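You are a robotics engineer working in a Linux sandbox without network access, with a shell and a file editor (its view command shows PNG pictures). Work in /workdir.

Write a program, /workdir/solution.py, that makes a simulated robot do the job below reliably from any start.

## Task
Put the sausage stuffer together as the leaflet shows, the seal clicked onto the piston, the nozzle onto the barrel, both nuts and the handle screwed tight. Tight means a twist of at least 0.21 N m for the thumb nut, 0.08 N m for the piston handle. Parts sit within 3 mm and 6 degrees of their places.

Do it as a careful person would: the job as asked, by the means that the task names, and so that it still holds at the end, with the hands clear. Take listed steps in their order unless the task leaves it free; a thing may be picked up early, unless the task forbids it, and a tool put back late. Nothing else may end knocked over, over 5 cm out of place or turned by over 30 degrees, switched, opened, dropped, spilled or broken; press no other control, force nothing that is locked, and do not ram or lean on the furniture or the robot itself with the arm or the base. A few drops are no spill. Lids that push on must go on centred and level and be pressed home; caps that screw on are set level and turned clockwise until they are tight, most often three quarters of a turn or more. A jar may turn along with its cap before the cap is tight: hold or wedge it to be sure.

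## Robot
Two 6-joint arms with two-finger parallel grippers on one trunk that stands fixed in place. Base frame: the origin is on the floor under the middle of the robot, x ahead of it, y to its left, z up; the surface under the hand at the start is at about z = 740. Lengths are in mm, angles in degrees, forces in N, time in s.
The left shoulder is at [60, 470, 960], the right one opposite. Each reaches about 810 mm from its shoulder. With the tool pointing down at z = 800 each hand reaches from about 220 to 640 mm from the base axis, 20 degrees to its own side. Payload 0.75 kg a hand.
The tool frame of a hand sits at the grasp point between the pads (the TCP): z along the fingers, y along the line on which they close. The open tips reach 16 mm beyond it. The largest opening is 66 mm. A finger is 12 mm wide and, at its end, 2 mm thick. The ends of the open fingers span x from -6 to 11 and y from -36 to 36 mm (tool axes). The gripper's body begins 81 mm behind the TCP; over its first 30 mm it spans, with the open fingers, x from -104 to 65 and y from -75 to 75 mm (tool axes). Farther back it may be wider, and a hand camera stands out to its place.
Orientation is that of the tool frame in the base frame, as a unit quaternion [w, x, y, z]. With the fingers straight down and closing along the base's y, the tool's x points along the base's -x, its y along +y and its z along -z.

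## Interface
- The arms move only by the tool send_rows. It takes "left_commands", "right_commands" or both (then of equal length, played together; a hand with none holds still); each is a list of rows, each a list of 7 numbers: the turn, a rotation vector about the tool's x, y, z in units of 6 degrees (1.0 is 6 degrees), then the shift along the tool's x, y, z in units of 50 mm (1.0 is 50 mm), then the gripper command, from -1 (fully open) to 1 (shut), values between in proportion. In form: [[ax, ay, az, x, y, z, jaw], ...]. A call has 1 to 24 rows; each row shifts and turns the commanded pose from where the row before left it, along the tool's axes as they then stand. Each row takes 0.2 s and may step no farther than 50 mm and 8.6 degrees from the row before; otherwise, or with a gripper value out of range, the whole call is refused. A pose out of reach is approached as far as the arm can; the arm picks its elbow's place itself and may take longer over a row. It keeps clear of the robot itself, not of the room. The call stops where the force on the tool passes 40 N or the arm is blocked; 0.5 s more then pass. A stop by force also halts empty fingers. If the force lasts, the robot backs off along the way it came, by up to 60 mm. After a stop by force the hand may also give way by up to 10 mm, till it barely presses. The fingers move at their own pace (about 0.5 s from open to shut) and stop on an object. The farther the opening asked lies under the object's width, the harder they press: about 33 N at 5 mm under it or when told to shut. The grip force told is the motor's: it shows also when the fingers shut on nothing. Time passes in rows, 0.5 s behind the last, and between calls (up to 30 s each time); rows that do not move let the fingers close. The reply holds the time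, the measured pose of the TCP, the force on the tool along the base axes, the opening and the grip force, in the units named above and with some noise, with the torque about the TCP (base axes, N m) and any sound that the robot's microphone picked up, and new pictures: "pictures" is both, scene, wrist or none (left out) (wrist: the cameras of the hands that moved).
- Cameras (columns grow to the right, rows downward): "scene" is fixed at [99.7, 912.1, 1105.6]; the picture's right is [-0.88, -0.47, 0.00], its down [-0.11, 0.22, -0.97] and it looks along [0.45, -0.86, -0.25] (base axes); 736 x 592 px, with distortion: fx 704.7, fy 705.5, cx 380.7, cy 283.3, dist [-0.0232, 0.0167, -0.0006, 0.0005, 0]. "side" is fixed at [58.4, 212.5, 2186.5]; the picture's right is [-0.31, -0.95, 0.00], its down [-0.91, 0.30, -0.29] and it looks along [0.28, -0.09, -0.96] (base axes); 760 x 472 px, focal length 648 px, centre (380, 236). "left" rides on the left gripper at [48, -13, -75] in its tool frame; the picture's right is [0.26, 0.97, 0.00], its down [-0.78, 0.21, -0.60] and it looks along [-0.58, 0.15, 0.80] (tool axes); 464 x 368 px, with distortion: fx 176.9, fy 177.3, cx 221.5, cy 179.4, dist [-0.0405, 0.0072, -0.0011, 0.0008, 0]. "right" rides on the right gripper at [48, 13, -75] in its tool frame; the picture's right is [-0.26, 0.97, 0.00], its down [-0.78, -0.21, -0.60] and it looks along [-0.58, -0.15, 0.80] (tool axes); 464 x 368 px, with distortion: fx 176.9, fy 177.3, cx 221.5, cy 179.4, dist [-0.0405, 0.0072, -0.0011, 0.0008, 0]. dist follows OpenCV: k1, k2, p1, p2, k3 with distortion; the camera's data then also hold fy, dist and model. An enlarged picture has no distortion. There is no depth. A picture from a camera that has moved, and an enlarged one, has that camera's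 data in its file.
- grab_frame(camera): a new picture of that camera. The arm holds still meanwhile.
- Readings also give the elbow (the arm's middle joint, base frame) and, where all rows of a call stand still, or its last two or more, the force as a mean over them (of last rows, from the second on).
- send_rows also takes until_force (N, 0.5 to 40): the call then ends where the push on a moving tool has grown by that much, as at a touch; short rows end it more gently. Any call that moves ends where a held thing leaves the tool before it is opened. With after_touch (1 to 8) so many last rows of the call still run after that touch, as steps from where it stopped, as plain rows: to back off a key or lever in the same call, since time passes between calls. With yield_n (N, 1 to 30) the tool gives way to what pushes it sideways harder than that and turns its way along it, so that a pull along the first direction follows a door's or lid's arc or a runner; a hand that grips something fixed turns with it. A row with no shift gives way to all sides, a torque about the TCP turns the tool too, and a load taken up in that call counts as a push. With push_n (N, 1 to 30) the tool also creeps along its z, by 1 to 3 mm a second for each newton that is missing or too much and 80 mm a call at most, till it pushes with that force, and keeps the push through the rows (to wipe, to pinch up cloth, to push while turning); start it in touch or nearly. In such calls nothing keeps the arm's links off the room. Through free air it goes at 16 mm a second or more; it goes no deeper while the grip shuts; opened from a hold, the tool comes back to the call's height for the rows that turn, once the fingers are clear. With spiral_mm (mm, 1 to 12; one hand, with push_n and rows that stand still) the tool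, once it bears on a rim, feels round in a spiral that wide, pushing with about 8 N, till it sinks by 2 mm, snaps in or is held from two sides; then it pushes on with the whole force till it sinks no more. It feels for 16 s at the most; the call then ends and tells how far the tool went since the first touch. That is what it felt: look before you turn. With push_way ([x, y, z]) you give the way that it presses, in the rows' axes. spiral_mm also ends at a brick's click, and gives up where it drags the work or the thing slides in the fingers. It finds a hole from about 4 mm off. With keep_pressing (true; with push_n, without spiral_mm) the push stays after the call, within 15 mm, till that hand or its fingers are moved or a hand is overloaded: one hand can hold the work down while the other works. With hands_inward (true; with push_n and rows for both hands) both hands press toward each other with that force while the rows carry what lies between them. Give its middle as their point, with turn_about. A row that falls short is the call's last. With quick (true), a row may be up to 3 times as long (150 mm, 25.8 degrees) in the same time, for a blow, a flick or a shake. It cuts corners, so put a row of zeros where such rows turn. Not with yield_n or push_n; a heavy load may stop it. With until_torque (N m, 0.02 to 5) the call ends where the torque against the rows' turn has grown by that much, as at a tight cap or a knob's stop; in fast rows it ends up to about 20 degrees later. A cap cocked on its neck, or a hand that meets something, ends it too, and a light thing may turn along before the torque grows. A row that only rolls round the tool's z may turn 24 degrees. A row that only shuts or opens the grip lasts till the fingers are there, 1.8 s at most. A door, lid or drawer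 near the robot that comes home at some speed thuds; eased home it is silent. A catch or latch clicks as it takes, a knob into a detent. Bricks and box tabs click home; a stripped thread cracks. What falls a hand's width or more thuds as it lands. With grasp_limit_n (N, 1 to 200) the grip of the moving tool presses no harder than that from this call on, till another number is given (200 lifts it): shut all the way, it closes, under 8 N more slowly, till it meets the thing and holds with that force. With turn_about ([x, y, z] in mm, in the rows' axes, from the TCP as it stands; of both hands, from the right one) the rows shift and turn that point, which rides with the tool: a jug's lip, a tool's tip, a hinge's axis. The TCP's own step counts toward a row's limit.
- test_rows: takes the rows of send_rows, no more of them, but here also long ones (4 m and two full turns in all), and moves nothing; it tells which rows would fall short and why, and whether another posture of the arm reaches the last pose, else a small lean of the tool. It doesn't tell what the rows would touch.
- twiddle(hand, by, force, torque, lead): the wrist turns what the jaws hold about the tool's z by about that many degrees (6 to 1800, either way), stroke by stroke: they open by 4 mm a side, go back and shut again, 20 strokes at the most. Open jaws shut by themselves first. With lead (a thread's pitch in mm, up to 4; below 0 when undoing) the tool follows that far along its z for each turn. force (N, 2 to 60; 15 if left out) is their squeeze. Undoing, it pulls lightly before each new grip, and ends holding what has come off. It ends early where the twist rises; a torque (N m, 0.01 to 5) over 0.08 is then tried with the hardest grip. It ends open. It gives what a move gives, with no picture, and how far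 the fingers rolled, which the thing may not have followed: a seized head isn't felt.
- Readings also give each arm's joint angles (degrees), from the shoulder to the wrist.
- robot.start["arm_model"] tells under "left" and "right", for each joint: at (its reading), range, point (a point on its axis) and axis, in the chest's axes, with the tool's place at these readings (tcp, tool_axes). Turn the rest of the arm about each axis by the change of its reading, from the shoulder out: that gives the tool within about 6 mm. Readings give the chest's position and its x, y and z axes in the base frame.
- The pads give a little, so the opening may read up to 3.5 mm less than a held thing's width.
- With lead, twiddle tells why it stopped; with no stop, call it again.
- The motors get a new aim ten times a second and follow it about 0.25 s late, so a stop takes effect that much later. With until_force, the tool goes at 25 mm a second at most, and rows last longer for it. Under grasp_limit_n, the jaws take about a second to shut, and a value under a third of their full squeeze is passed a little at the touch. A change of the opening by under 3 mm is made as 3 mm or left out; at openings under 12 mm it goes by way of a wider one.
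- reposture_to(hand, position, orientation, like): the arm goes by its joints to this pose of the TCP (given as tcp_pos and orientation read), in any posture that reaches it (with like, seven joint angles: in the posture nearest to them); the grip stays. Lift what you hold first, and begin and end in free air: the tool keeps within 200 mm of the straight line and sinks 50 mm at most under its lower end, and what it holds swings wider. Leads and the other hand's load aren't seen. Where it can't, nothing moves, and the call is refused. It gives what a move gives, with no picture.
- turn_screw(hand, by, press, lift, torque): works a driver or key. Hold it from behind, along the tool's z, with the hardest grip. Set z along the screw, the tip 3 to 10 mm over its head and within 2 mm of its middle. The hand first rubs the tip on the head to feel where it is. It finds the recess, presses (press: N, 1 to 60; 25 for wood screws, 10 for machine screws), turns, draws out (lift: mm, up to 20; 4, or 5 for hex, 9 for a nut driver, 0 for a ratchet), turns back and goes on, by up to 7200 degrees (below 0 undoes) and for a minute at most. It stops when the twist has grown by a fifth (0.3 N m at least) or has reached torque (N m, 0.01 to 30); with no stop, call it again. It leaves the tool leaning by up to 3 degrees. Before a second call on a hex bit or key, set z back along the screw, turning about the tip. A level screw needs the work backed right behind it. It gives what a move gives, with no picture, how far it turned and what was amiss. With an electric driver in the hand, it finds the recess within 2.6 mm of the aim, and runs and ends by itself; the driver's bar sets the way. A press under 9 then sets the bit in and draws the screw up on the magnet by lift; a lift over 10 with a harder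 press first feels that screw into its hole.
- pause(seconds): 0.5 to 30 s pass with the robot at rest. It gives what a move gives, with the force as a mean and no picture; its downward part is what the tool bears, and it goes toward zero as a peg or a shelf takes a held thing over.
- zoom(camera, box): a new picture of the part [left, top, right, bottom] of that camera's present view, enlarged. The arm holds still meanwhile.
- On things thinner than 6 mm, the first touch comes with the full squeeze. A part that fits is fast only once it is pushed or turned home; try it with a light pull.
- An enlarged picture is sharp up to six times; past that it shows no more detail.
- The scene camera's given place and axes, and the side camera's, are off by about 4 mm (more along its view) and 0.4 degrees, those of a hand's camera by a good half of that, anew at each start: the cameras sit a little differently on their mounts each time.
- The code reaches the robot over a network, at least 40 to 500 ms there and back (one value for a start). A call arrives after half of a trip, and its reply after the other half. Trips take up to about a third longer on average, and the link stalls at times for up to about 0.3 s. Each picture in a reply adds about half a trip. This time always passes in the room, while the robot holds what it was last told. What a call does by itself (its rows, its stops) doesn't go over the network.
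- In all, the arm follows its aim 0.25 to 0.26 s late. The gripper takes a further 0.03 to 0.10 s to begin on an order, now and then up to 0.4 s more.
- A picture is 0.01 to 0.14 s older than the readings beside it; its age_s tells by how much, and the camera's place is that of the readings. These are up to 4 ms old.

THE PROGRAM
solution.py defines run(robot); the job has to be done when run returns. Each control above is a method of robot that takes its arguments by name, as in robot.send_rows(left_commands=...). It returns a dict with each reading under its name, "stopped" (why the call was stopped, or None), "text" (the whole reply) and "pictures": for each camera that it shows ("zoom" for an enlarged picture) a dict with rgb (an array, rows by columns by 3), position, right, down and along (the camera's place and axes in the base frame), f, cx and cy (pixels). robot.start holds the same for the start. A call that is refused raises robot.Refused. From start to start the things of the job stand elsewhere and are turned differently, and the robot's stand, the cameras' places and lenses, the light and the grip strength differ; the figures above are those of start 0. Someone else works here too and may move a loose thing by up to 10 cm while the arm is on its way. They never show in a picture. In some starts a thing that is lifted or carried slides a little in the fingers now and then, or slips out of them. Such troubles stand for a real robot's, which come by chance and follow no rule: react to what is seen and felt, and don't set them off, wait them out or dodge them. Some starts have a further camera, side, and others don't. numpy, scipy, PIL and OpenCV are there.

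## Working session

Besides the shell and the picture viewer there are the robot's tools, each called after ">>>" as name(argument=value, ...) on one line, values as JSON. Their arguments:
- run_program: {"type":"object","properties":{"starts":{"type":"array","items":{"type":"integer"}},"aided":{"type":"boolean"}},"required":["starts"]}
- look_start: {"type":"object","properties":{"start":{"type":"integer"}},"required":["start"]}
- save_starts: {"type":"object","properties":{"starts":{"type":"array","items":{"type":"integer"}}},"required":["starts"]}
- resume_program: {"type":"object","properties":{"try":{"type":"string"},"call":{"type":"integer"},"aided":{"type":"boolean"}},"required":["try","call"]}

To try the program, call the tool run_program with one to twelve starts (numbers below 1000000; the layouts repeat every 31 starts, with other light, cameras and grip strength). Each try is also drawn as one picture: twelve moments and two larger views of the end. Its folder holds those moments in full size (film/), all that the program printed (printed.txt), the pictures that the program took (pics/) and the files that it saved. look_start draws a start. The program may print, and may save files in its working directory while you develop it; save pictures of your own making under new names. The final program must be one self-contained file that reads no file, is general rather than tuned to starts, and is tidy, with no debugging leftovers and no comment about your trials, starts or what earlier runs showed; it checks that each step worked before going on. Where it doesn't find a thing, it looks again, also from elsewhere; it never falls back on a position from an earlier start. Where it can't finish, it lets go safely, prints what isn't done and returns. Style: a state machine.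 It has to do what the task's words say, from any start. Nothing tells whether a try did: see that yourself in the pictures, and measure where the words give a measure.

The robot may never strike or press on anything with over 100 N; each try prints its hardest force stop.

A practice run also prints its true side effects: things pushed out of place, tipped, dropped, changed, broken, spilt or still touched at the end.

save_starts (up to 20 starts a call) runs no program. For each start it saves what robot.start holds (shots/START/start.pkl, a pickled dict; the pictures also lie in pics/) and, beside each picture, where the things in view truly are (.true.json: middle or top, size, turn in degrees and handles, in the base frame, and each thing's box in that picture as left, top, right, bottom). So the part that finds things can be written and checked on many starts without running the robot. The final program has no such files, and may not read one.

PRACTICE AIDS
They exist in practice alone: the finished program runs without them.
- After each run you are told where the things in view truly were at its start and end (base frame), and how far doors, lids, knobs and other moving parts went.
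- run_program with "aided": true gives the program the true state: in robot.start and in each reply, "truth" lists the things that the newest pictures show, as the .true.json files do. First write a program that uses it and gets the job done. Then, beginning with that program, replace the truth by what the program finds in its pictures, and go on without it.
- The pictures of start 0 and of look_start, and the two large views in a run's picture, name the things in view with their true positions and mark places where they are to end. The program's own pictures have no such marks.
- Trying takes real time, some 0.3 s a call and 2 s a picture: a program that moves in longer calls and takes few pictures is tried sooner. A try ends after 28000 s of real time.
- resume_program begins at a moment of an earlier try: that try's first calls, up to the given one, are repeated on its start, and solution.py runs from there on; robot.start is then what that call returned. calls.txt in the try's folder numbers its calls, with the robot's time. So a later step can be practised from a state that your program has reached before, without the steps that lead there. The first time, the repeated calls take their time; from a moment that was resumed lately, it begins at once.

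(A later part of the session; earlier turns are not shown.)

>>> run_program(starts=[1001,1002,1003,1004,1005,1006,1007,1008,1009,1010,1011,1012])

```text
start 1001: the program ran to its end; ended at 1099 s after 718 calls; force stops 0; side effects: none; picture: runs/052_start1001/film.png
truly, at the start (base frame, mm): stuffer base middle [447.0, 64.0, 826.0], turned -50.0 degrees; stuffer barrel middle [472.0, 423.0, 799.0], turned -95.0 degrees; stuffer piston middle [472.0, -312.0, 836.0], turned 84.0 degrees; guide bridge middle [381.0, -281.0, 751.0], turned -78.0 degrees; sausage nozzle middle [338.0, 300.0, 764.0], turned -95.0 degrees; piston seal middle [475.0, -207.0, 750.0], turned -89.0 degrees; thumb nut middle [532.0, 301.0, 754.0], turned 144.0 degrees; thumb nut middle [272.0, -374.0, 754.0], turned -125.0 degrees; piston handle middle [260.0, -213.0, 759.0], turned -74.0 degrees; parts tray middle [391.0, -268.0, 745.0], turned -89.0 degrees; parts tray middle [403.0, 369.0, 752.0], turned -95.0 degrees
truly, at the end (base frame, mm): stuffer base middle [350.0, -7.0, 826.0], turned -133.0 degrees; stuffer barrel middle [338.0, 4.0, 814.0], turned -134.0 degrees; stuffer piston middle [350.0, -9.0, 855.0], turned 58.0 degrees; guide bridge middle [349.0, -8.0, 897.0], turned -133.0 degrees; sausage nozzle middle [275.0, 66.0, 781.0], turned -134.0 degrees; piston seal middle [350.0, -9.0, 777.0], turned 41.0 degrees; thumb nut middle [402.0, 47.0, 914.0], turned 1.0 degrees; thumb nut middle [299.0, -62.0, 914.0], turned 61.0 degrees; piston handle middle [350.0, -9.0, 953.0], turned -113.0 degrees; parts tray middle [403.0, 368.0, 752.0], turned -95.0 degrees; parts tray middle [391.0, -268.0, 745.0], turned -89.0 degrees; chili shaker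 middle [645.0, -429.0, 786.0], turned -90.0 degrees; parmesan shaker middle [645.0, -353.0, 786.0], turned -90.0 degrees
SURVEY
BASE
BASE
BASE
BASE
BARREL
NOZZLE
SEAL
PISTON
BRIDGE
NUT
NUT
HANDLE
CHECK
the stuffer is together

start 1002: the program ran to its end; ended at 1003 s after 743 calls; force stops 0; side effects: none; picture: runs/052_start1002/film.png
truly, at the start (base frame, mm): stuffer base middle [379.0, 87.0, 826.0], turned 14.0 degrees; stuffer barrel middle [490.0, 458.0, 799.0], turned -91.0 degrees; stuffer piston middle [431.0, -382.0, 836.0], turned -14.0 degrees; guide bridge middle [358.0, -300.0, 751.0], turned -94.0 degrees; sausage nozzle middle [367.0, 325.0, 764.0], turned -91.0 degrees; piston seal middle [460.0, -210.0, 750.0], turned -91.0 degrees; thumb nut middle [378.0, 480.0, 754.0], turned 149.0 degrees; thumb nut middle [294.0, -321.0, 754.0], turned 131.0 degrees; piston handle middle [268.0, -190.0, 759.0], turned -145.0 degrees; parts tray middle [373.0, -301.0, 745.0], turned -94.0 degrees; oregano shaker middle [645.0, -201.0, 786.0], turned -90.0 degrees; parts tray middle [426.0, 399.0, 752.0], turned -91.0 degrees; fennel shaker middle [645.0, -277.0, 786.0], turned -90.0 degrees; checked napkin middle [711.0, 1.0, 764.0], its own corners [[616.0, -13.0, 741.0], [667.0, 85.0, 740.0], [750.0, 71.0, 741.0], [738.0, -129.0, 743.0]], 24% lying open
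truly, at the end (base frame, mm): stuffer base middle [270.0, -4.0, 826.0], turned 92.0 degrees; stuffer barrel middle [287.0, -4.0, 814.0], turned 92.0 degrees; stuffer piston middle [271.0, -4.0, 855.0], turned -33.0 degrees; guide bridge middle [271.0, -5.0, 897.0], turned -87.0 degrees; sausage nozzle middle [375.0, -1.0, 781.0], turned 92.0 degrees; piston seal middle [271.0, -4.0, 777.0], turned 45.0 degrees; thumb nut middle [267.0, 71.0, 914.0], turned -112.0 degrees; thumb nut middle [273.0, -79.0, 914.0], turned -52.0 degrees; piston handle middle [271.0, -4.0, 953.0], turned -23.0 degrees; parts tray middle [426.0, 399.0, 752.0], turned -91.0 degrees; parts tray middle [373.0, -301.0, 745.0], turned -94.0 degrees; chili shaker middle [645.0, -429.0, 786.0], turned -90.0 degrees; parmesan shaker middle [645.0, -353.0, 786.0], turned -90.0 degrees
SURVEY
BASE
BASE
BASE
BARREL
NOZZLE
SEAL
PISTON
BRIDGE
NUT
trouble: the first nut is not where it was
RECOVER
NUT
NUT
HANDLE
CHECK
the stuffer is together

start 1003: the program ran to its end; ended at 1249 s after 806 calls; force stops 1, the hardest at 48 N; side effects: none; picture: runs/052_start1003/film.png
truly, at the start (base frame, mm): stuffer base middle [391.0, 51.0, 826.0], turned 139.0 degrees; stuffer barrel middle [453.0, 466.0, 799.0], turned -87.0 degrees; stuffer piston middle [474.0, -361.0, 836.0], turned -87.0 degrees; guide bridge middle [375.0, -270.0, 751.0], turned 86.0 degrees; sausage nozzle middle [339.0, 326.0, 764.0], turned -87.0 degrees; piston seal middle [467.0, -241.0, 750.0], turned -87.0 degrees; thumb nut middle [270.0, 406.0, 754.0], turned 91.0 degrees; thumb nut middle [302.0, -346.0, 754.0], turned 26.0 degrees; piston handle middle [243.0, -308.0, 759.0], turned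 -90.0 degrees; parts tray middle [386.0, -306.0, 745.0], turned -87.0 degrees; oregano shaker middle [645.0, -201.0, 786.0], turned -90.0 degrees; fennel shaker middle [645.0, -277.0, 786.0], turned -90.0 degrees; parmesan shaker middle [645.0, -353.0, 786.0], turned -90.0 degrees; parts tray middle [645.0, -315.0, 745.0], turned -90.0 degrees; parts tray middle [393.0, 403.0, 752.0], turned -87.0 degrees; checked napkin middle [711.0, 1.0, 764.0], its own corners [[616.0, -13.0, 741.0], [667.0, 84.0, 740.0], [750.0, 71.0, 741.0], [738.0, -130.0, 743.0]], 24% lying open
truly, at the end (base frame, mm): stuffer base middle [352.0, -29.0, 826.0], turned 133.0 degrees; stuffer barrel middle [364.0, -18.0, 814.0], turned 132.0 degrees; stuffer piston middle [352.0, -30.0, 855.0], turned -145.0 degrees; guide bridge middle [352.0, -30.0, 897.0], turned 133.0 degrees; sausage nozzle middle [430.0, 41.0, 781.0], turned 132.0 degrees; piston seal middle [352.0, -30.0, 777.0], turned 37.0 degrees; thumb nut middle [301.0, 26.0, 914.0], turned 109.0 degrees; thumb nut middle [403.0, -84.0, 914.0], turned 110.0 degrees; piston handle middle [352.0, -30.0, 953.0], turned -115.0 degrees; parts tray middle [393.0, 403.0, 752.0], turned -87.0 degrees; parts tray middle [386.0, -306.0, 745.0], turned -87.0 degrees; chili shaker middle [645.0, -429.0, 786.0], turned -90.0 degrees; parmesan shaker middle [645.0, -353.0, 786.0], turned -90.0 degrees; leaflet middle [690.0, 407.0, 873.0], turned -95.0 degrees
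SURVEY
BASE
BASE
BASE
BARREL
NOZZLE
SEAL
trouble: the right arm was stopped on its way: stopped in row 24 (right hand): the force on the tool passed its limit at 48 N (the readings are from after the stop); the commanded pose is now the measured one
RECOVER
SEAL
trouble: the seal can't be brought to its place
RECOVER
SEAL
PISTON
BRIDGE
NUT
NUT
HANDLE
CHECK
the stuffer is together

start 1004: the program ran to its end; ended at 1435 s after 779 calls; force stops 0; side effects: none; picture: runs/052_start1004/film.png
truly, at the start (base frame, mm): stuffer base middle [420.0, 57.0, 826.0], turned 170.0 degrees; stuffer barrel middle [460.0, 447.0, 799.0], turned -99.0 degrees; stuffer piston middle [463.0, -317.0, 836.0], turned -176.0 degrees; guide bridge middle [384.0, -274.0, 751.0], turned -90.0 degrees; sausage nozzle middle [320.0, 332.0, 764.0], turned -99.0 degrees; piston seal middle [469.0, -196.0, 750.0], turned 65.0 degrees; thumb nut middle [254.0, 475.0, 754.0], turned 9.0 degrees; thumb nut middle [326.0, -182.0, 754.0], turned -1.0 degrees; piston handle middle [284.0, -267.0, 759.0], turned 93.0 degrees; parts tray middle [389.0, 398.0, 752.0], turned -99.0 degrees; leaflet middle [721.0, 356.0, 873.0], turned -86.0 degrees; parts tray middle [399.0, -274.0, 745.0], turned -90.0 degrees
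truly, at the end (base frame, mm): stuffer base middle [315.0, 4.0, 826.0], turned 154.0 degrees; stuffer barrel middle [322.0, 19.0, 814.0], turned 154.0 degrees; stuffer piston middle [315.0, 4.0, 855.0], turned 122.0 degrees; guide bridge middle [315.0, 4.0, 897.0], turned -26.0 degrees; sausage nozzle middle [361.0, 98.0, 781.0], turned -26.0 degrees; piston seal middle [315.0, 4.0, 777.0], turned 140.0 degrees; thumb nut middle [247.0, 37.0, 914.0], turned 47.0 degrees; thumb nut middle [382.0, -28.0, 914.0], turned 112.0 degrees; piston handle middle [315.0, 4.0, 953.0], turned 78.0 degrees; parts tray middle [389.0, 399.0, 752.0], turned -99.0 degrees; parts tray middle [399.0, -274.0, 745.0], turned -90.0 degrees; chili shaker middle [645.0, -429.0, 786.0], turned -90.0 degrees; parmesan shaker middle [645.0, -353.0, 786.0], turned -90.0 degrees; fennel shaker middle [645.0, -277.0, 786.0], turned -90.0 degrees
SURVEY
BASE
BASE
BASE
BARREL
NOZZLE
trouble: the nozzle slipped out of the left hand
RECOVER
NOZZLE
SEAL
trouble: the seal slipped out of the right hand
RECOVER
SEAL
PISTON
BRIDGE
NUT
NUT
HANDLE
CHECK
the stuffer is together

start 1005: the program ran to its end; ended at 1145 s after 684 calls; force stops 0; side effects: none; picture: runs/052_start1005/film.png
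truly, at the start (base frame, mm): stuffer base middle [459.0, -98.0, 826.0], turned -92.0 degrees; stuffer barrel middle [510.0, 293.0, 799.0], turned -81.0 degrees; stuffer piston middle [518.0, -435.0, 836.0], turned -116.0 degrees; guide bridge middle [430.0, -412.0, 751.0], turned -90.0 degrees; sausage nozzle middle [410.0, 141.0, 764.0], turned -81.0 degrees; piston seal middle [518.0, -323.0, 750.0], turned 131.0 degrees; thumb nut middle [392.0, 251.0, 754.0], turned -64.0 degrees; thumb nut middle [300.0, -527.0, 754.0], turned -155.0 degrees; piston handle middle [309.0, -251.0, 755.0], turned -35.0 degrees; parts tray middle [456.0, 224.0, 752.0], turned -81.0 degrees; parts tray middle [445.0, -412.0, 745.0], turned -90.0 degrees; leaflet middle [756.0, 203.0, 873.0], turned -92.0 degrees
truly, at the end (base frame, mm): stuffer base middle [406.0, -57.0, 826.0], turned -62.0 degrees; stuffer barrel middle [391.0, -65.0, 814.0], turned -63.0 degrees; stuffer piston middle [406.0, -58.0, 855.0], turned -85.0 degrees; guide bridge middle [406.0, -57.0, 897.0], turned -62.0 degrees; sausage nozzle middle [312.0, -105.0, 781.0], turned -63.0 degrees; piston seal middle [406.0, -58.0, 777.0], turned 137.0 degrees; thumb nut middle [370.0, 9.0, 914.0], turned 39.0 degrees; thumb nut middle [442.0, -123.0, 914.0], turned 57.0 degrees; piston handle middle [406.0, -58.0, 953.0], turned 125.0 degrees; parts tray middle [445.0, -412.0, 745.0], turned -90.0 degrees; parts tray middle [456.0, 224.0, 752.0], turned -81.0 degrees
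SURVEY
BASE
BASE
BARREL
NOZZLE
SEAL
planning again: the seal can't be taken as planned
PISTON
BRIDGE
NUT
NUT
HANDLE
CHECK
the stuffer is together

start 1006: the program ran to its end; ended at 1068 s after 734 calls; force stops 0; side effects: none; picture: runs/052_start1006/film.png
truly, at the start (base frame, mm): stuffer base middle [437.0, -32.0, 826.0], turned -111.0 degrees; stuffer barrel middle [473.0, 348.0, 799.0], turned -91.0 degrees; stuffer piston middle [479.0, -413.0, 836.0], turned -81.0 degrees; guide bridge middle [370.0, -369.0, 751.0], turned -81.0 degrees; sausage nozzle middle [349.0, 215.0, 764.0], turned -91.0 degrees; piston seal middle [455.0, -255.0, 750.0], turned -46.0 degrees; thumb nut middle [278.0, 338.0, 754.0], turned -128.0 degrees; thumb nut middle [305.0, -398.0, 754.0], turned -40.0 degrees; piston handle middle [270.0, -272.0, 759.0], turned 136.0 degrees; parts tray middle [385.0, -367.0, 745.0], turned -81.0 degrees; oregano shaker middle [645.0, -301.0, 786.0], turned -90.0 degrees; fennel shaker middle [645.0, -377.0, 786.0], turned -90.0 degrees; parts tray middle [409.0, 289.0, 752.0], turned -91.0 degrees; parmesan shaker middle [645.0, -453.0, 786.0], turned -90.0 degrees; parts tray middle [645.0, -415.0, 745.0], turned -90.0 degrees
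truly, at the end (base frame, mm): stuffer base middle [399.0, -42.0, 826.0], turned -89.0 degrees; stuffer barrel middle [382.0, -43.0, 814.0], turned -90.0 degrees; stuffer piston middle [399.0, -44.0, 855.0], turned -101.0 degrees; guide bridge middle [399.0, -43.0, 897.0], turned -89.0 degrees; sausage nozzle middle [294.0, -43.0, 781.0], turned -90.0 degrees; piston seal middle [399.0, -44.0, 777.0], turned -115.0 degrees; thumb nut middle [397.0, 33.0, 914.0], turned -54.0 degrees; thumb nut middle [401.0, -117.0, 914.0], turned 46.0 degrees; piston handle middle [399.0, -44.0, 953.0], turned 71.0 degrees; parts tray middle [387.0, -366.0, 745.0], turned -81.0 degrees; parts tray middle [409.0, 289.0, 752.0], turned -91.0 degrees; parmesan shaker middle [645.0, -453.0, 786.0], turned -90.0 degrees; fennel shaker middle [645.0, -377.0, 786.0], turned -90.0 degrees
SURVEY
BASE
BASE
BARREL
NOZZLE
SEAL
PISTON
BRIDGE
NUT
NUT
HANDLE
CHECK
the stuffer is together

start 1007: the program ran to its end; ended at 1328 s after 732 calls; force stops 0; side effects: none; picture: runs/052_start1007/film.png
truly, at the start (base frame, mm): stuffer base middle [519.0, 16.0, 826.0], turned 97.0 degrees; stuffer barrel middle [517.0, 373.0, 799.0], turned -89.0 degrees; stuffer piston middle [512.0, -404.0, 836.0], turned -86.0 degrees; guide bridge middle [408.0, -351.0, 751.0], turned -86.0 degrees; sausage nozzle middle [397.0, 236.0, 764.0], turned -89.0 degrees; piston seal middle [491.0, -290.0, 750.0], turned 89.0 degrees; thumb nut middle [394.0, 383.0, 754.0], turned -37.0 degrees; thumb nut middle [291.0, -427.0, 754.0], turned 15.0 degrees; piston handle middle [350.0, -330.0, 759.0], turned 92.0 degrees; parts tray middle [454.0, 312.0, 752.0], turned -89.0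 degrees; parts tray middle [423.0, -350.0, 745.0], turned -86.0 degrees; oregano shaker middle [695.0, -251.0, 786.0], turned -90.0 degrees
truly, at the end (base frame, mm): stuffer base middle [342.0, -30.0, 826.0], turned 99.0 degrees; stuffer barrel middle [359.0, -28.0, 814.0], turned 98.0 degrees; stuffer piston middle [343.0, -31.0, 855.0], turned -136.0 degrees; guide bridge middle [343.0, -31.0, 897.0], turned 99.0 degrees; sausage nozzle middle [446.0, -16.0, 781.0], turned 98.0 degrees; piston seal middle [343.0, -31.0, 777.0], turned 44.0 degrees; thumb nut middle [331.0, 44.0, 914.0], turned 55.0 degrees; thumb nut middle [354.0, -104.0, 914.0], turned 173.0 degrees; piston handle middle [343.0, -31.0, 953.0], turned 94.0 degrees; parts tray middle [423.0, -350.0, 745.0], turned -86.0 degrees; parts tray middle [454.0, 312.0, 752.0], turned -89.0 degrees
SURVEY
BASE
BASE
BASE
BASE
BARREL
NOZZLE
SEAL
PISTON
BRIDGE
NUT
NUT
HANDLE
CHECK
the stuffer is together

start 1008: the program ran to its end; ended at 1563 s after 894 calls; force stops 0; side effects: none; picture: runs/052_start1008/film.png
truly, at the start (base frame, mm): stuffer base middle [518.0, 74.0, 826.0], turned 110.0 degrees; stuffer barrel middle [570.0, 421.0, 799.0], turned -92.0 degrees; stuffer piston middle [556.0, -350.0, 836.0], turned -92.0 degrees; guide bridge middle [459.0, -286.0, 751.0], turned -92.0 degrees; sausage nozzle middle [444.0, 291.0, 764.0], turned -92.0 degrees; piston seal middle [567.0, -222.0, 750.0], turned -39.0 degrees; thumb nut middle [378.0, 404.0, 754.0], turned -92.0 degrees; thumb nut middle [366.0, -75.0, 750.0], turned 7.0 degrees; piston handle middle [359.0, -325.0, 759.0], turned -149.0 degrees; parts tray middle [474.0, -287.0, 745.0], turned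 -92.0 degrees; parts tray middle [505.0, 363.0, 752.0], turned -92.0 degrees; oregano shaker middle [745.0, -201.0, 786.0], turned -90.0 degrees; fennel shaker middle [745.0, -277.0, 786.0], turned -90.0 degrees
truly, at the end (base frame, mm): stuffer base middle [443.0, 95.0, 826.0], turned -147.0 degrees; stuffer barrel middle [434.0, 109.0, 814.0], turned -148.0 degrees; stuffer piston middle [442.0, 95.0, 855.0], turned 164.0 degrees; guide bridge middle [443.0, 95.0, 897.0], turned -147.0 degrees; sausage nozzle middle [387.0, 184.0, 781.0], turned -148.0 degrees; piston seal middle [442.0, 95.0, 777.0], turned -171.0 degrees; thumb nut middle [380.0, 54.0, 914.0], turned -55.0 degrees; thumb nut middle [505.0, 136.0, 914.0], turned -149.0 degrees; piston handle middle [442.0, 95.0, 953.0], turned -26.0 degrees; parts tray middle [474.0, -287.0, 745.0], turned -92.0 degrees; parts tray middle [505.0, 365.0, 752.0], turned -92.0 degrees
SURVEY
BASE
BASE
BASE
BASE
BASE
BASE
BASE
BARREL
NOZZLE
SEAL
PISTON
BRIDGE
NUT
NUT
HANDLE
CHECK
the stuffer is together

start 1009: the program ran to its end; ended at 1114 s after 765 calls; force stops 0; side effects: none; picture: runs/052_start1009/film.png
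truly, at the start (base frame, mm): stuffer base middle [425.0, 28.0, 826.0], turned 62.0 degrees; stuffer barrel middle [437.0, 392.0, 799.0], turned -92.0 degrees; stuffer piston middle [399.0, -386.0, 836.0], turned -83.0 degrees; guide bridge middle [323.0, -317.0, 751.0], turned -84.0 degrees; sausage nozzle middle [312.0, 261.0, 764.0], turned -92.0 degrees; piston seal middle [416.0, -247.0, 750.0], turned -84.0 degrees; thumb nut middle [227.0, 338.0, 754.0], turned -106.0 degrees; thumb nut middle [251.0, -350.0, 754.0], turned -133.0 degrees; piston handle middle [236.0, -219.0, 759.0], turned -105.0 degrees; parts tray middle [338.0, -316.0, 745.0], turned -84.0 degrees; parts tray middle [372.0, 334.0, 752.0], turned -92.0 degrees; oregano shaker middle [595.0, -251.0, 786.0], turned -90.0 degrees; fennel shaker middle [595.0, -327.0, 786.0], turned -90.0 degrees; leaflet middle [686.0, 283.0, 873.0], turned -84.0 degrees; parmesan shaker middle [595.0, -403.0, 786.0], turned -90.0 degrees
truly, at the end (base frame, mm): stuffer base middle [341.0, -35.0, 826.0], turned 113.0 degrees; stuffer barrel middle [356.0, -29.0, 814.0], turned 112.0 degrees; stuffer piston middle [341.0, -36.0, 855.0], turned 164.0 degrees; guide bridge middle [340.0, -36.0, 897.0], turned -67.0 degrees; sausage nozzle middle [438.0, 4.0, 781.0], turned 112.0 degrees; piston seal middle [341.0, -36.0, 777.0], turned -169.0 degrees; thumb nut middle [312.0, 34.0, 914.0], turned -73.0 degrees; thumb nut middle [370.0, -104.0, 914.0], turned 49.0 degrees; piston handle middle [341.0, -36.0, 953.0], turned -106.0 degrees; parts tray middle [338.0, -316.0, 745.0], turned -84.0 degrees; parts tray middle [372.0, 335.0, 752.0], turned -92.0 degrees; parmesan shaker middle [595.0, -403.0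, 786.0], turned -90.0 degrees; chili shaker middle [595.0, -479.0, 786.0], turned -90.0 degrees; fennel shaker middle [595.0, -327.0, 786.0], turned -90.0 degrees; oregano shaker middle [595.0, -251.0, 786.0], turned -90.0 degrees; parts tray middle [595.0, -365.0, 745.0], turned -90.0 degrees
SURVEY
BASE
BASE
BASE
BASE
BARREL
NOZZLE
SEAL
PISTON
BRIDGE
NUT
NUT
HANDLE
CHECK
the stuffer is together

start 1010: the program ran to its end; ended at 1304 s after 835 calls; force stops 0; side effects: none; picture: runs/052_start1010/film.png
truly, at the start (base frame, mm): stuffer base middle [486.0, 154.0, 826.0], turned 174.0 degrees; stuffer barrel middle [510.0, 474.0, 799.0], turned -97.0 degrees; stuffer piston middle [514.0, -293.0, 836.0], turned -22.0 degrees; guide bridge middle [434.0, -226.0, 751.0], turned -87.0 degrees; sausage nozzle middle [374.0, 354.0, 764.0], turned -97.0 degrees; piston seal middle [507.0, -134.0, 750.0], turned 165.0 degrees; thumb nut middle [468.0, 363.0, 754.0], turned -45.0 degrees; thumb nut middle [412.0, -45.0, 750.0], turned -84.0 degrees; piston handle middle [332.0, -130.0, 759.0], turned -1.0 degrees; parts tray middle [449.0, -225.0, 745.0], turned -87.0 degrees; parts tray middle [440.0, 422.0, 752.0], turned -97.0 degrees; oregano shaker middle [695.0, -151.0, 786.0], turned -90.0 degrees; leaflet middle [765.0, 419.0, 873.0], turned -91.0 degrees; fennel shaker middle [695.0, -227.0, 786.0], turned -90.0 degrees
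truly, at the end (base frame, mm): stuffer base middle [377.0, 44.0, 826.0], turned -141.0 degrees; stuffer barrel middle [366.0, 57.0, 814.0], turned -142.0 degrees; stuffer piston middle [377.0, 45.0, 855.0], turned -144.0 degrees; guide bridge middle [377.0, 44.0, 897.0], turned -140.0 degrees; sausage nozzle middle [312.0, 127.0, 781.0], turned -142.0 degrees; piston seal middle [377.0, 45.0, 777.0], turned 27.0 degrees; thumb nut middle [435.0, 92.0, 914.0], turned 75.0 degrees; thumb nut middle [319.0, -3.0, 914.0], turned 116.0 degrees; piston handle middle [377.0, 45.0, 953.0], turned -134.0 degrees; parts tray middle [440.0, 422.0, 752.0], turned -97.0 degrees; parts tray middle [449.0, -225.0, 745.0], turned -87.0 degrees
SURVEY
BASE
BASE
BASE
BASE
BARREL
NOZZLE
SEAL
trouble: the seal is not where it was
RECOVER
SEAL
PISTON
BRIDGE
NUT
NUT
HANDLE
CHECK
the stuffer is together

start 1011: the program ran to its end; ended at 1114 s after 770 calls; force stops 0; side effects: none; picture: runs/052_start1011/film.png
truly, at the start (base frame, mm): stuffer base middle [456.0, 110.0, 826.0], turned 2.0 degrees; stuffer barrel middle [486.0, 470.0, 799.0], turned -89.0 degrees; stuffer piston middle [532.0, -273.0, 836.0], turned -81.0 degrees; guide bridge middle [424.0, -230.0, 751.0], turned -81.0 degrees; sausage nozzle middle [367.0, 333.0, 764.0], turned -89.0 degrees; piston seal middle [513.0, -154.0, 750.0], turned -81.0 degrees; thumb nut middle [530.0, 329.0, 754.0], turned 71.0 degrees; thumb nut middle [351.0, -185.0, 754.0], turned 72.0 degrees; piston handle middle [370.0, -26.0, 755.0], turned 179.0 degrees; parts tray middle [439.0, -227.0, 745.0], turned -81.0 degrees; oregano shaker middle [695.0, -151.0, 786.0], turned -90.0 degrees; fennel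 shaker middle [695.0, -227.0, 786.0], turned -90.0 degrees; parts tray middle [424.0, 409.0, 752.0], turned -89.0 degrees
truly, at the end (base frame, mm): stuffer base middle [383.0, 142.0, 826.0], turned 30.0 degrees; stuffer barrel middle [391.0, 127.0, 814.0], turned 30.0 degrees; stuffer piston middle [382.0, 142.0, 855.0], turned -145.0 degrees; guide bridge middle [383.0, 141.0, 897.0], turned -150.0 degrees; sausage nozzle middle [436.0, 51.0, 781.0], turned 31.0 degrees; piston seal middle [382.0, 142.0, 777.0], turned 179.0 degrees; thumb nut middle [448.0, 179.0, 914.0], turned -152.0 degrees; thumb nut middle [318.0, 104.0, 914.0], turned 3.0 degrees; piston handle middle [382.0, 142.0, 953.0], turned 145.0 degrees; parts tray middle [424.0, 409.0, 752.0], turned -89.0 degrees; parts tray middle [439.0, -227.0, 745.0], turned -81.0 degrees
SURVEY
BASE
BASE
BARREL
NOZZLE
SEAL
PISTON
BRIDGE
NUT
NUT
HANDLE
CHECK
the stuffer is together

start 1012: the program ran to its end; ended at 1140 s after 776 calls; force stops 0; side effects: none; picture: runs/052_start1012/film.png
truly, at the start (base frame, mm): stuffer base middle [514.0, 10.0, 826.0], turned -110.0 degrees; stuffer barrel middle [470.0, 455.0, 799.0], turned -104.0 degrees; stuffer piston middle [482.0, -349.0, 836.0], turned 59.0 degrees; guide bridge middle [397.0, -277.0, 751.0], turned -89.0 degrees; sausage nozzle middle [320.0, 353.0, 764.0], turned -104.0 degrees; piston seal middle [481.0, -200.0, 750.0], turned -55.0 degrees; thumb nut middle [462.0, 354.0, 754.0], turned -165.0 degrees; thumb nut middle [343.0, -103.0, 750.0], turned -140.0 degrees; piston handle middle [318.0, -345.0, 759.0], turned -120.0 degrees; parts tray middle [394.0, 411.0, 752.0], turned -104.0 degrees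; parts tray middle [412.0, -276.0, 745.0], turned -89.0 degrees; leaflet middle [724.0, 370.0, 873.0], turned -90.0 degrees; oregano shaker middle [645.0, -201.0, 786.0], turned -90.0 degrees; fennel shaker middle [645.0, -277.0, 786.0], turned -90.0 degrees; checked napkin middle [711.0, 1.0, 764.0], its own corners [[616.0, -13.0, 741.0], [667.0, 85.0, 740.0], [750.0, 71.0, 741.0], [738.0, -129.0, 743.0]], 24% lying open
truly, at the end (base frame, mm): stuffer base middle [271.0, 29.0, 826.0], turned 89.0 degrees; stuffer barrel middle [287.0, 28.0, 814.0], turned 89.0 degrees; stuffer piston middle [271.0, 28.0, 855.0], turned -150.0 degrees; guide bridge middle [271.0, 29.0, 897.0], turned -91.0 degrees; sausage nozzle middle [376.0, 26.0, 780.0], turned 88.0 degrees; piston seal middle [271.0, 28.0, 777.0], turned 71.0 degrees; thumb nut middle [272.0, 104.0, 914.0], turned -58.0 degrees; thumb nut middle [270.0, -46.0, 914.0], turned 65.0 degrees; piston handle middle [271.0, 28.0, 953.0], turned 100.0 degrees; parts tray middle [394.0, 412.0, 752.0], turned -104.0 degrees; parts tray middle [412.0, -276.0, 745.0], turned -89.0 degrees; chili shaker middle [645.0, -429.0, 786.0], turned -90.0 degrees; parmesan shaker middle [645.0, -353.0, 786.0], turned -90.0 degrees
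SURVEY
BASE
BASE
BASE
BASE
BASE
BARREL
NOZZLE
SEAL
PISTON
BRIDGE
NUT
NUT
HANDLE
CHECK
the stuffer is together
```

View /workdir/runs/052_start1003/film.png

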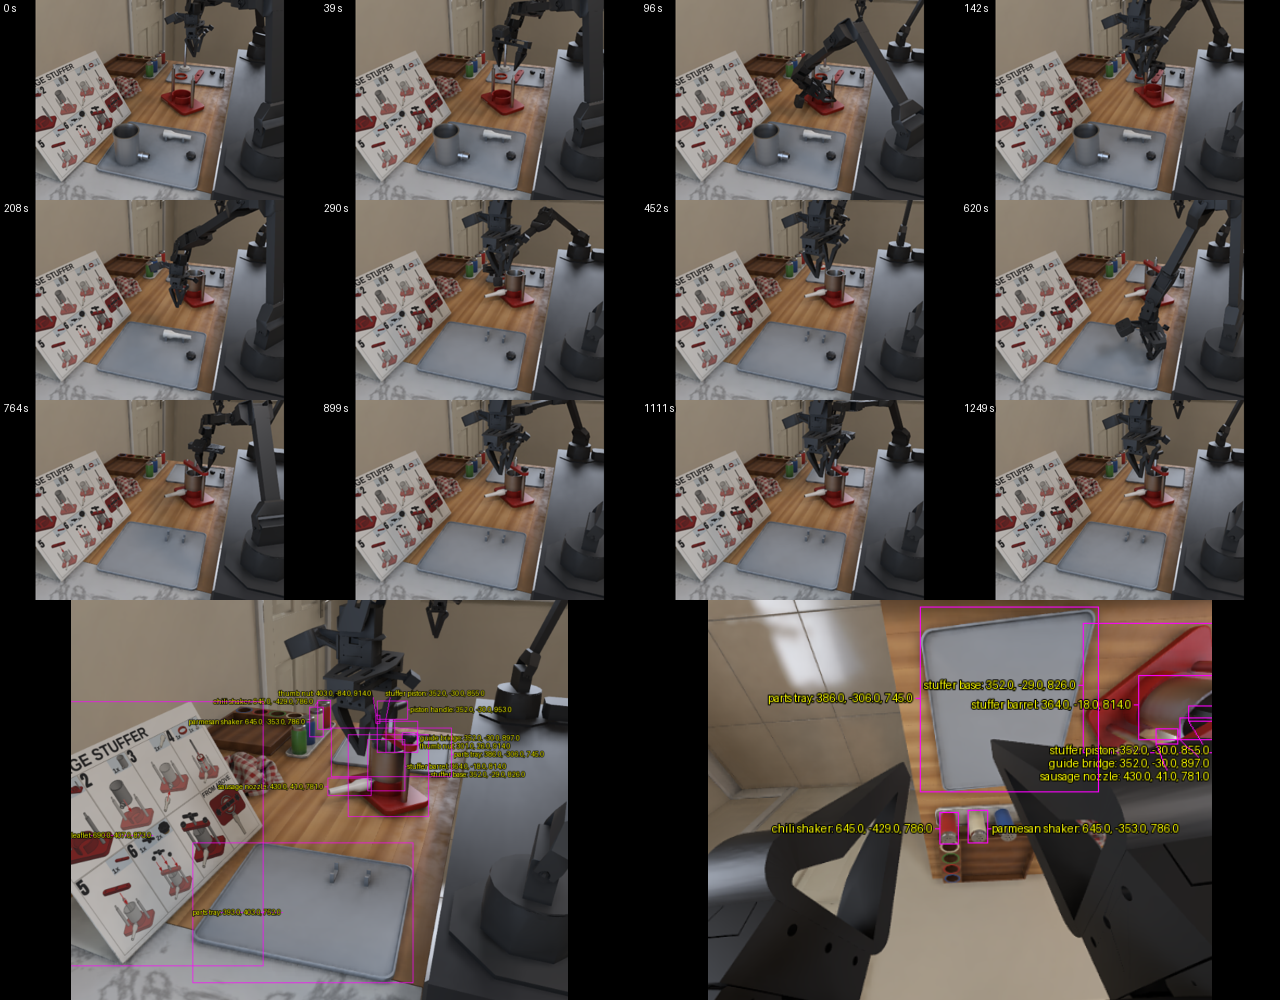

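```bash
cd /workdir && ls runs/052_start1003 && cat runs/052_start1003/printed.txt && grep -n -i "stop" runs/052_start1003/calls.txt | head -20; head -5 runs/052_start1003/calls.txt | cut -c1-300
```

```text
calls.txt
film
film.png
pics
printed.txt
solution.py
SURVEY
BASE
BASE
BASE
BARREL
NOZZLE
SEAL
trouble: the right arm was stopped on its way: stopped in row 24 (right hand): the force on the tool passed its limit at 48 N (the readings are from after the stop); the commanded pose is now the measured one
RECOVER
SEAL
trouble: the seal can't be brought to its place
RECOVER
SEAL
PISTON
BRIDGE
NUT
NUT
HANDLE
CHECK
the stuffer is together
1 1.3 s send_rows
2 3.8 s send_rows
3 7.9 s send_rows
4 12.0 s send_rows
5 12.2 s zoom
```

```bash
cd /workdir && ls runs/052_start1003/film; awk '{print $1,$2,$4}' runs/052_start1003/calls.txt | awk '$2>280 && $2<460' | tr '\n' ';' | sed 's/send_rows/R/g; s/zoom/z/g; s/grab_frame/g/g' | fold -w 200; ls runs/052_start1003/pics | wc -l; ls runs/052_start1003/pics | head -8; cat dev_solution.py; cat src/harness.py
```

```text
00_0s.png
01_39s.png
02_96s.png
03_142s.png
04_208s.png
05_290s.png
06_452s.png
07_620s.png
08_764s.png
09_899s.png
10_1111s.png
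11_1249s.png
175 280.3 R;176 281.4 R;177 282.5 R;178 283.6 R;179 284.7 R;180 285.8 R;181 286.0 z;182 288.0 R;183 289.1 R;184 290.2 R;185 291.3 R;186 292.5 R;187 293.5 R;188 294.6 R;189 295.7 R;190 296.8 R;191 297.
6 R;192 299.6 R;193 299.7 z;194 305.6 R;195 311.1 R;196 312.4 R;197 312.5 z;198 318.3 R;199 319.9 R;200 320.1 z;201 322.4 R;202 322.6 z;203 323.8 R;204 324.0 z;205 329.7 R;206 329.9 z;207 331.1 R;208 
331.3 z;209 332.5 R;210 333.6 R;211 334.7 R;212 335.8 R;213 336.9 R;214 341.2 R;215 341.4 z;216 342.8 R;217 343.0 z;218 343.3 z;219 344.5 R;220 344.7 z;221 346.0 R;222 347.0 R;223 348.1 R;224 349.2 R;
225 350.3 R;226 351.4 R;227 352.4 R;228 353.9 R;229 355.0 R;230 356.5 R;231 358.6 R;232 364.1 R;233 364.3 z;234 364.6 z;235 370.3 R;236 372.1 R;237 377.7 R;238 383.1 R;239 384.3 R;240 385.6 R;241 386.
7 R;242 391.9 R;243 392.7 R;244 392.9 z;245 393.4 z;246 397.7 R;247 397.9 z;248 403.7 R;249 406.4 R;250 406.5 z;251 406.9 z;252 410.4 R;253 410.6 z;254 416.4 R;255 418.3 R;256 418.4 z;257 424.2 R;258 
424.4 z;259 424.7 z;260 425.0 z;261 428.7 R;262 428.9 z;263 429.3 z;264 429.6 z;265 430.0 z;266 430.3 z;267 432.0 R;268 433.3 R;269 436.8 R;270 437.7 R;271 438.6 R;272 438.8 z;273 439.2 z;274 439.5 z;
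275 439.9 z;276 440.2 z;277 440.5 z;278 440.9 z;279 445.7 R;280 445.9 z;281 451.8 R;282 454.9 R;283 455.1 z;450
000_left.json
000_left.png
000_right.json
000_right.png
000_scene.json
000_scene.png
000_side.json
000_side.png
import sys; sys.path.insert(0,'/workdir/src')
from harness import *
def run(robot):
    job=Job(robot); drive(job,most=5)
from dev import *
import rig as R, os, builtins, sys
from job import *
import job as J, traceback
os.makedirs('ov',exist_ok=True)
LOG=open('log.txt','a')
def say(*a): print(*a,file=LOG,flush=True)
STATE={'n':0,'calls':0,'wrench':[]}
def fmt(T): return '(%.1f %.1f %.1f | yaw %.1f tilt %.1f)'%(*T[:3,3],yaw_of(T),tilt_of(T))
def _read(self,picture,camera,names,slack=None,_o=R.Rig.read):
    W=self.world; fits=[]; of=World.fit
    def fit(w,p,c,n):
        T0=w.relative(n,c)[0]; f=of(w,p,c,n); fits.append((n,f,untwist(inv(T0)@f.pose),w.screens(c,n))); return f
    World.fit=fit
    try: seen=_o(self,picture,camera,names,slack)
    finally: World.fit=of
    tries=Counter(x[0] for x in fits)
    fits=[max([x for x in fits if x[0]==n],key=lambda x:(seen.get(n) is x[1],x[1].score)) for n in tries]
    STATE['n']+=1
    say('  pic %d %s f=%.0f:'%(STATE['n'],camera,picture.f),'; '.join('%s%s %.2f n%d s%.1f w%.0f %s'%(n+'*'*(tries[n]>2),'' if n in seen else ' REJECT',f.score,f.count,f.surprise,f.spread,' '.join('%.1f'%x for x in d)) for n,f,d,_ in fits))
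    from see import Outline
    im=(255*(picture.rgb[:,:,::-1]/255.)**.75).astype(np.uint8).copy()
    for n,f,_,scr in fits:
        o=Outline(picture,W.meshes(n),f.pose,scr,spacing=6)
        if len(o):
            for p in o.project(f.pose)[0]: cv2.circle(im,tuple(int(x) for x in p*16),12,(0,255,0) if n in seen else (255,0,255),-1,cv2.LINE_AA,4)
    cv2.imwrite('ov/%03d.jpg'%STATE['n'],im)
    return seen
R.Rig.read=_read
def _call(self,control,_o=R.Rig.call,**k):
    r=_o(self,control,**k); STATE['calls']+=1
    for t in r.get('truth',[]): STATE.setdefault('truth',{})[t['name']]=t
    extra=[l for l in r['text'].split('\n') if not l.startswith(('clock','left_','right_','left joints','right joints','chest','stops so far','picture','truth')) and l.strip()]
    if control!='zoom' and (r['stopped'] or extra): say('  call',STATE['calls'],control,r['stopped'],' / '.join(extra)[:400])
    return r
R.Rig.call=_call
def _zoom(self,camera,box=None,_o=R.Rig.zoom):
    STATE['calls']+=1; return _o(self,camera,box)
R.Rig.zoom=_zoom
def seed(job,start):
    W=job.world; tr=truth(start)
    for n,ts in tr.items():
        if n not in NAME: continue
        k=NAME[n]; ts=sorted([t for t in ts if t['centre'][0]<560 or k!='tray'],key=lambda t:-t['centre'][1])
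        for i,t in enumerate(ts):
            name=k if k not in('nut','tray') else (('left ','right ') if k=='tray' else ('first ','second '))[i if len(ts)>1 else int(t['centre'][1]<0)]+k
            T=true_pose(t)
            if k=='tray': T[2,3]=740
            W.put(name,T,(3,3,.3,.3,.3,3))
def save(job,tag):
    robot=job.robot; job.robot=None
    pickle.dump((job,STATE),open('state_%s.pkl'%tag,'wb')); job.robot=robot
    say('SAVED',tag,'at call',STATE['calls'])
def load(robot,path):
    job,st=pickle.load(open(path,'rb')); job.robot=robot; STATE.update(st); return job
def status(job,hand,tag=''):
    a=job.arms[hand]; say(tag,'tool',fmt(a.pose),'open %.1f'%a.opening,'F',np.round(a.force,1),'M',a.torque,'call',STATE['calls'])
def rel(job,name,other,tag=''):
    h=[h for h in SIDE if job.world.rides_on(name,h)]
    say(tag,name,'in',other,fmt(job.world.relative(name,other)[0]),'sd',np.round(job.world.doubt(name,other),1),'F',np.round(job.arms[h[0]].force,1) if h else '','call',STATE['calls'])
def inhand(job,hand,name,grasp): say('in hand',untwist(job.world.relative(name,hand)[0]@grasp.pose),job.world.doubt(name,hand),'open',job.arms[hand].opening)


import find as F
def draw_fit(picture,W,camera,name,f,ok):
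    STATE['n']+=1
    im=(255*(picture.rgb[:,:,::-1]/255.)**.75).astype(np.uint8).copy()
    o=Outline(picture,W.meshes(name),f.pose,W.screens(camera+' camera',name),spacing=6)
    if len(o):
        for p in o.project(f.pose)[0]: cv2.circle(im,tuple(int(x) for x in p*16),12,(0,255,0) if ok else (255,0,255),-1,cv2.LINE_AA,4)
    cv2.imwrite('ov/%03d.jpg'%STATE['n'],im)
def _try(self,picture,camera,name,rest,T,step,slack,_o=F.Finder.try_pose):
    f=_o(self,picture,camera,name,rest,T,step,slack)
    draw_fit(picture,self.world,camera,name,f,f.score>SURE)
    say('  pic %d try %s %s tilt%.0f %s f=%.0f score %.2f n%d s%.1f'%(STATE['n'],camera,name,tilt_of(rest.pose),'level' if slack[2]<1 else 'lean',picture.f,f.score,f.count,f.surprise),fmt(self.world.pose(camera+' camera')@f.pose))
    return f
F.Finder.try_pose=_try
def _sweep(world,picture,camera,name,area,rests,_o=F.sweep):
    t=time.time(); found,step=_o(world,picture,camera,name,area,rests)
    out=[]
    for s,r,T in found:
        if len(out)<3 and all(gap(T,U)[0]>40 for _,U in out): out.append((s,T))
    STATE['n']+=1; im=(255*(picture.rgb[:,:,::-1]/255.)**.75).astype(np.uint8).copy()
    im[abs(picture.field(0)[0])==0]//=2
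    for (s,T),c in zip(out,((0,255,0),(0,255,255),(0,0,255))):
        T=inv(world.pose(camera+' camera'))@T; o=Outline(picture,world.meshes(name),T,spacing=4)
        if len(o):
            for p in o.project(T)[0]: cv2.circle(im,tuple(int(x) for x in p*16),10,c,-1,cv2.LINE_AA,4)
    cv2.imwrite('ov/%03d.jpg'%STATE['n'],im)
    say('  pic %d sweep %s %s f=%.0f step %.1f %.1fs:'%(STATE['n'],camera,name,picture.f,step,time.time()-t),'; '.join('%.2f (%.0f %.0f)'%(s,*T[:2,3]) for s,T in out))
    return found,step
F.sweep=_sweep
def compare(job,s):
    L=pickle.load(open('/workdir/layouts.pkl','rb'))[s%31] if isinstance(s,int) else s
    W=job.world; out=[]
    for name in ['base',*TRAYS,*LOOSE_PARTS]:
        if name not in W.parts: out.append(name+' MISSING'); continue
        k=kind_of(name); T=W.pose(name); ts=[true_pose(t) for n,v in L.items() if NAME.get(n)==k for t in v]
        U=min(ts,key=lambda U:gap(U,T)[0]); per=RESTS[k][0].period; dy=(yaw_of(T)-yaw_of(U)+per/2)%per-per/2
        out.append('%s%s %s y%.0f t%.0f'%('BAD ' if np.linalg.norm(T[:2,3]-U[:2,3])>14 else '',name,np.round(T[:3,3]-U[:3,3]).astype(int),dy,tilt_of(T)))
    say('COMPARE',' | '.join(out))
def which_layout(job):
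    L=pickle.load(open('/workdir/layouts.pkl','rb')); p=job.robot.start['pictures']['scene']['position']
    return min(range(31),key=lambda k:gap(true_pose(L[k]['stuffer base'][0]),job.world.pose('base'))[0]+gap(true_pose(L[k]['stuffer base'][0]),job.world.pose('base'))[1])


def _facing(picture,group,T,screens,beyond,_o=F.facing):
    a=_o(picture,group,T,screens,beyond); say('  pic facing',a); return a
F.facing=R.facing=_facing
def wrap_method(cls,name,before=None,after=None):
    o=getattr(cls,name)
    def w(self,*a,**k):
        if before: before(self,*a,**k)
        r=o(self,*a,**k)
        if after: after(self,r,*a,**k)
        return r
    w.__name__=name; setattr(cls,name,w)
def ins(s,tag): say(' ',tag,s.name,'h %.1f'%s.height,fmt(inv(s.seat)@s.world.relative(s.name,s.joint.target)[0]),'F',np.round(s.arm.force,1),'open %.1f'%s.arm.opening,'call',STATE['calls'])
wrap_method(Insertion,'push',after=lambda s,r,*a,**k: ins(s,'push%s'%(a,)))
wrap_method(Insertion,'line_up',after=lambda s,r,*a,**k: ins(s,'lined up sd%s'%np.round(s.world.doubt(s.name,s.joint.target),1)))
wrap_method(Insertion,'start_thread',after=lambda s,r,*a,**k: ins(s,'started'))
wrap_method(Hands,'reach_for',before=lambda s,n,m: say(' REACH',n,m.hand,'cost %.1f'%m.cost,'lean %.0f'%(180-tilt_of(s.world.pose(n)@m.grasp.pose)),fmt(s.world.pose(n)),'to',fmt(m.way[-1]) if len(m.way) else '','call',STATE['calls']),after=lambda s,r,n,m: status(s,m.hand,'  gripped'))
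wrap_method(Hands,'put_down',before=lambda s,h,T: say(' PUT',h,fmt(T)))
wrap_method(Hands,'drag',after=lambda s,r,d: say(' DRAGGED',fmt(s.world.pose('base')),'planned',fmt(d.move.way[-1])))
wrap_method(Job,'is_seated',after=lambda s,r,n: say(' SEATED',n,r,np.round(misfit(s.world,n),1),fmt(s.world.locals[n])))
wrap_method(Job,'see_seal',after=lambda s,r: say(' SEAL',fmt(s.world.locals['seal'])))
wrap_method(Screwing,'regrip',after=lambda s,r,*a: say('  regrip h %.1f wound %.0f open %.1f'%(s.height,s.wound,s.arm.opening),fmt(s.world.locals[s.name]),'off',np.round(s.arm.pose[:3,3]-s.world.pose(s.name)[:3,3],1),'call',STATE['calls']))
wrap_method(Arm,'roll',after=lambda s,r,a,*x,**k: a>0 and say('   roll %.0f'%a,r,'q5 %.0f'%s.q[5],'M %.2f'%s.torque[2],'F',np.round(s.force,1),'open %.1f'%s.opening))
def _print(*a):
    builtins.print(*a)
    if a and a[0]=='planning again:':
        t=a[1]; say(' SHUN',t,[(h,fmt(T)) for h,T in t.dead_ends],' > '.join(f.name for f in traceback.extract_tb(t.__traceback__) if f.name!='w'),'call',STATE['calls'])
J.print=_print
def _trouble(s,state,t):
    say('TROUBLE',state,repr(t),'call',STATE['calls'])
    if not isinstance(t,Trouble): say(traceback.format_exc())
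    else: say('   at',' > '.join(f.name for f in traceback.extract_tb(t.__traceback__) if f.name!='w'))
wrap_method(Job,'after_trouble',before=_trouble)
def _played(s,r,aims,**k):
    if 'mean force' in s.rig.reply['text'] and not s.rig.reply['stopped']: STATE['wrench'].append((s.hand,s.q,s.lag-s.sag,s.force,s.torque))
    if 'out of reach' in s.rig.reply['text']: say('   SHORT q',np.round(s.q),'aims',[np.round(inverses(s.hand,a)) for a in aims[::max(1,len(aims)//8)]])
wrap_method(Arm,'play',after=_played)
T0=time.time()
def drive(job,state='SURVEY',stop=(),most=99):
    """Run with a saved state before each step; stop before the given states."""
    plain=job.states
    def hook(k):
        def go():
            job.states=plain; save(job,'%d'%STATE['calls']); job.states=hooked
            say('STATE',k,'clock %.0f real %.0f'%(job.reply['clock'],time.time()-T0))
            if k in stop or sum(job.troubles.values())>most: return 'END'
            return plain[k]()
        return go
    hooked={k:hook(k) for k in plain}; job.states=hooked
    job.run(state); say('END done',sorted(job.done),'clock %.0f real %.0f'%(job.reply['clock'],time.time()-T0))

DROPS={}
def plan_drops(robot,count,names=None):
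    rng=np.random.default_rng(int(abs(sum(robot.start['left_tcp_pos'])*10+sum(robot.start['pictures']['scene']['position'])*1000)))
    for n in rng.permutation(names or list(LOOSE_PARTS))[:count]: DROPS[str(n)]=rng.uniform(.15,.8)
    say('DROPS',DROPS)
def _follow(self,path,forces=None,rest=1,_o=Arm.follow,**k):
    n=self.holding
    if n in DROPS and sys._getframe(1).f_code.co_name=='travel':
        P=np.array([forward(self.hand,q)[:3,3] for q in path]); d=np.linalg.norm(P[:,:2]-P[0,:2],axis=1)
        if d[-1]>80:
            i=int(np.argmax(d>DROPS.pop(n)*d[-1]))
            _o(self,path[:i+1],None,0); say('DROPPING',n,fmt(self.world.pose(n)),'call',STATE['calls'])
            self.holding=None; self.jaws(self.opening+25); self.jaws(0); self.world.forget(n)
            raise Dropped('the %s was let fall'%n)
    return _o(self,path,forces,rest,**k)
Arm.follow=_follow
wrap_method(Arm,'make_way',after=lambda s,r: r and say('  MADE WAY',s.hand,' > '.join(f.name for f in traceback.extract_stack()[-7:-2] if f.name!='w')))
wrap_method(Job,'recover',after=lambda s,r: say(' RECOVERED',r,'; '.join(n+fmt(s.world.pose(n)) for n in s.todo if n in s.world.parts and (tilt_of(s.world.pose(n))>3 or n==s.todo[0]))))
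```

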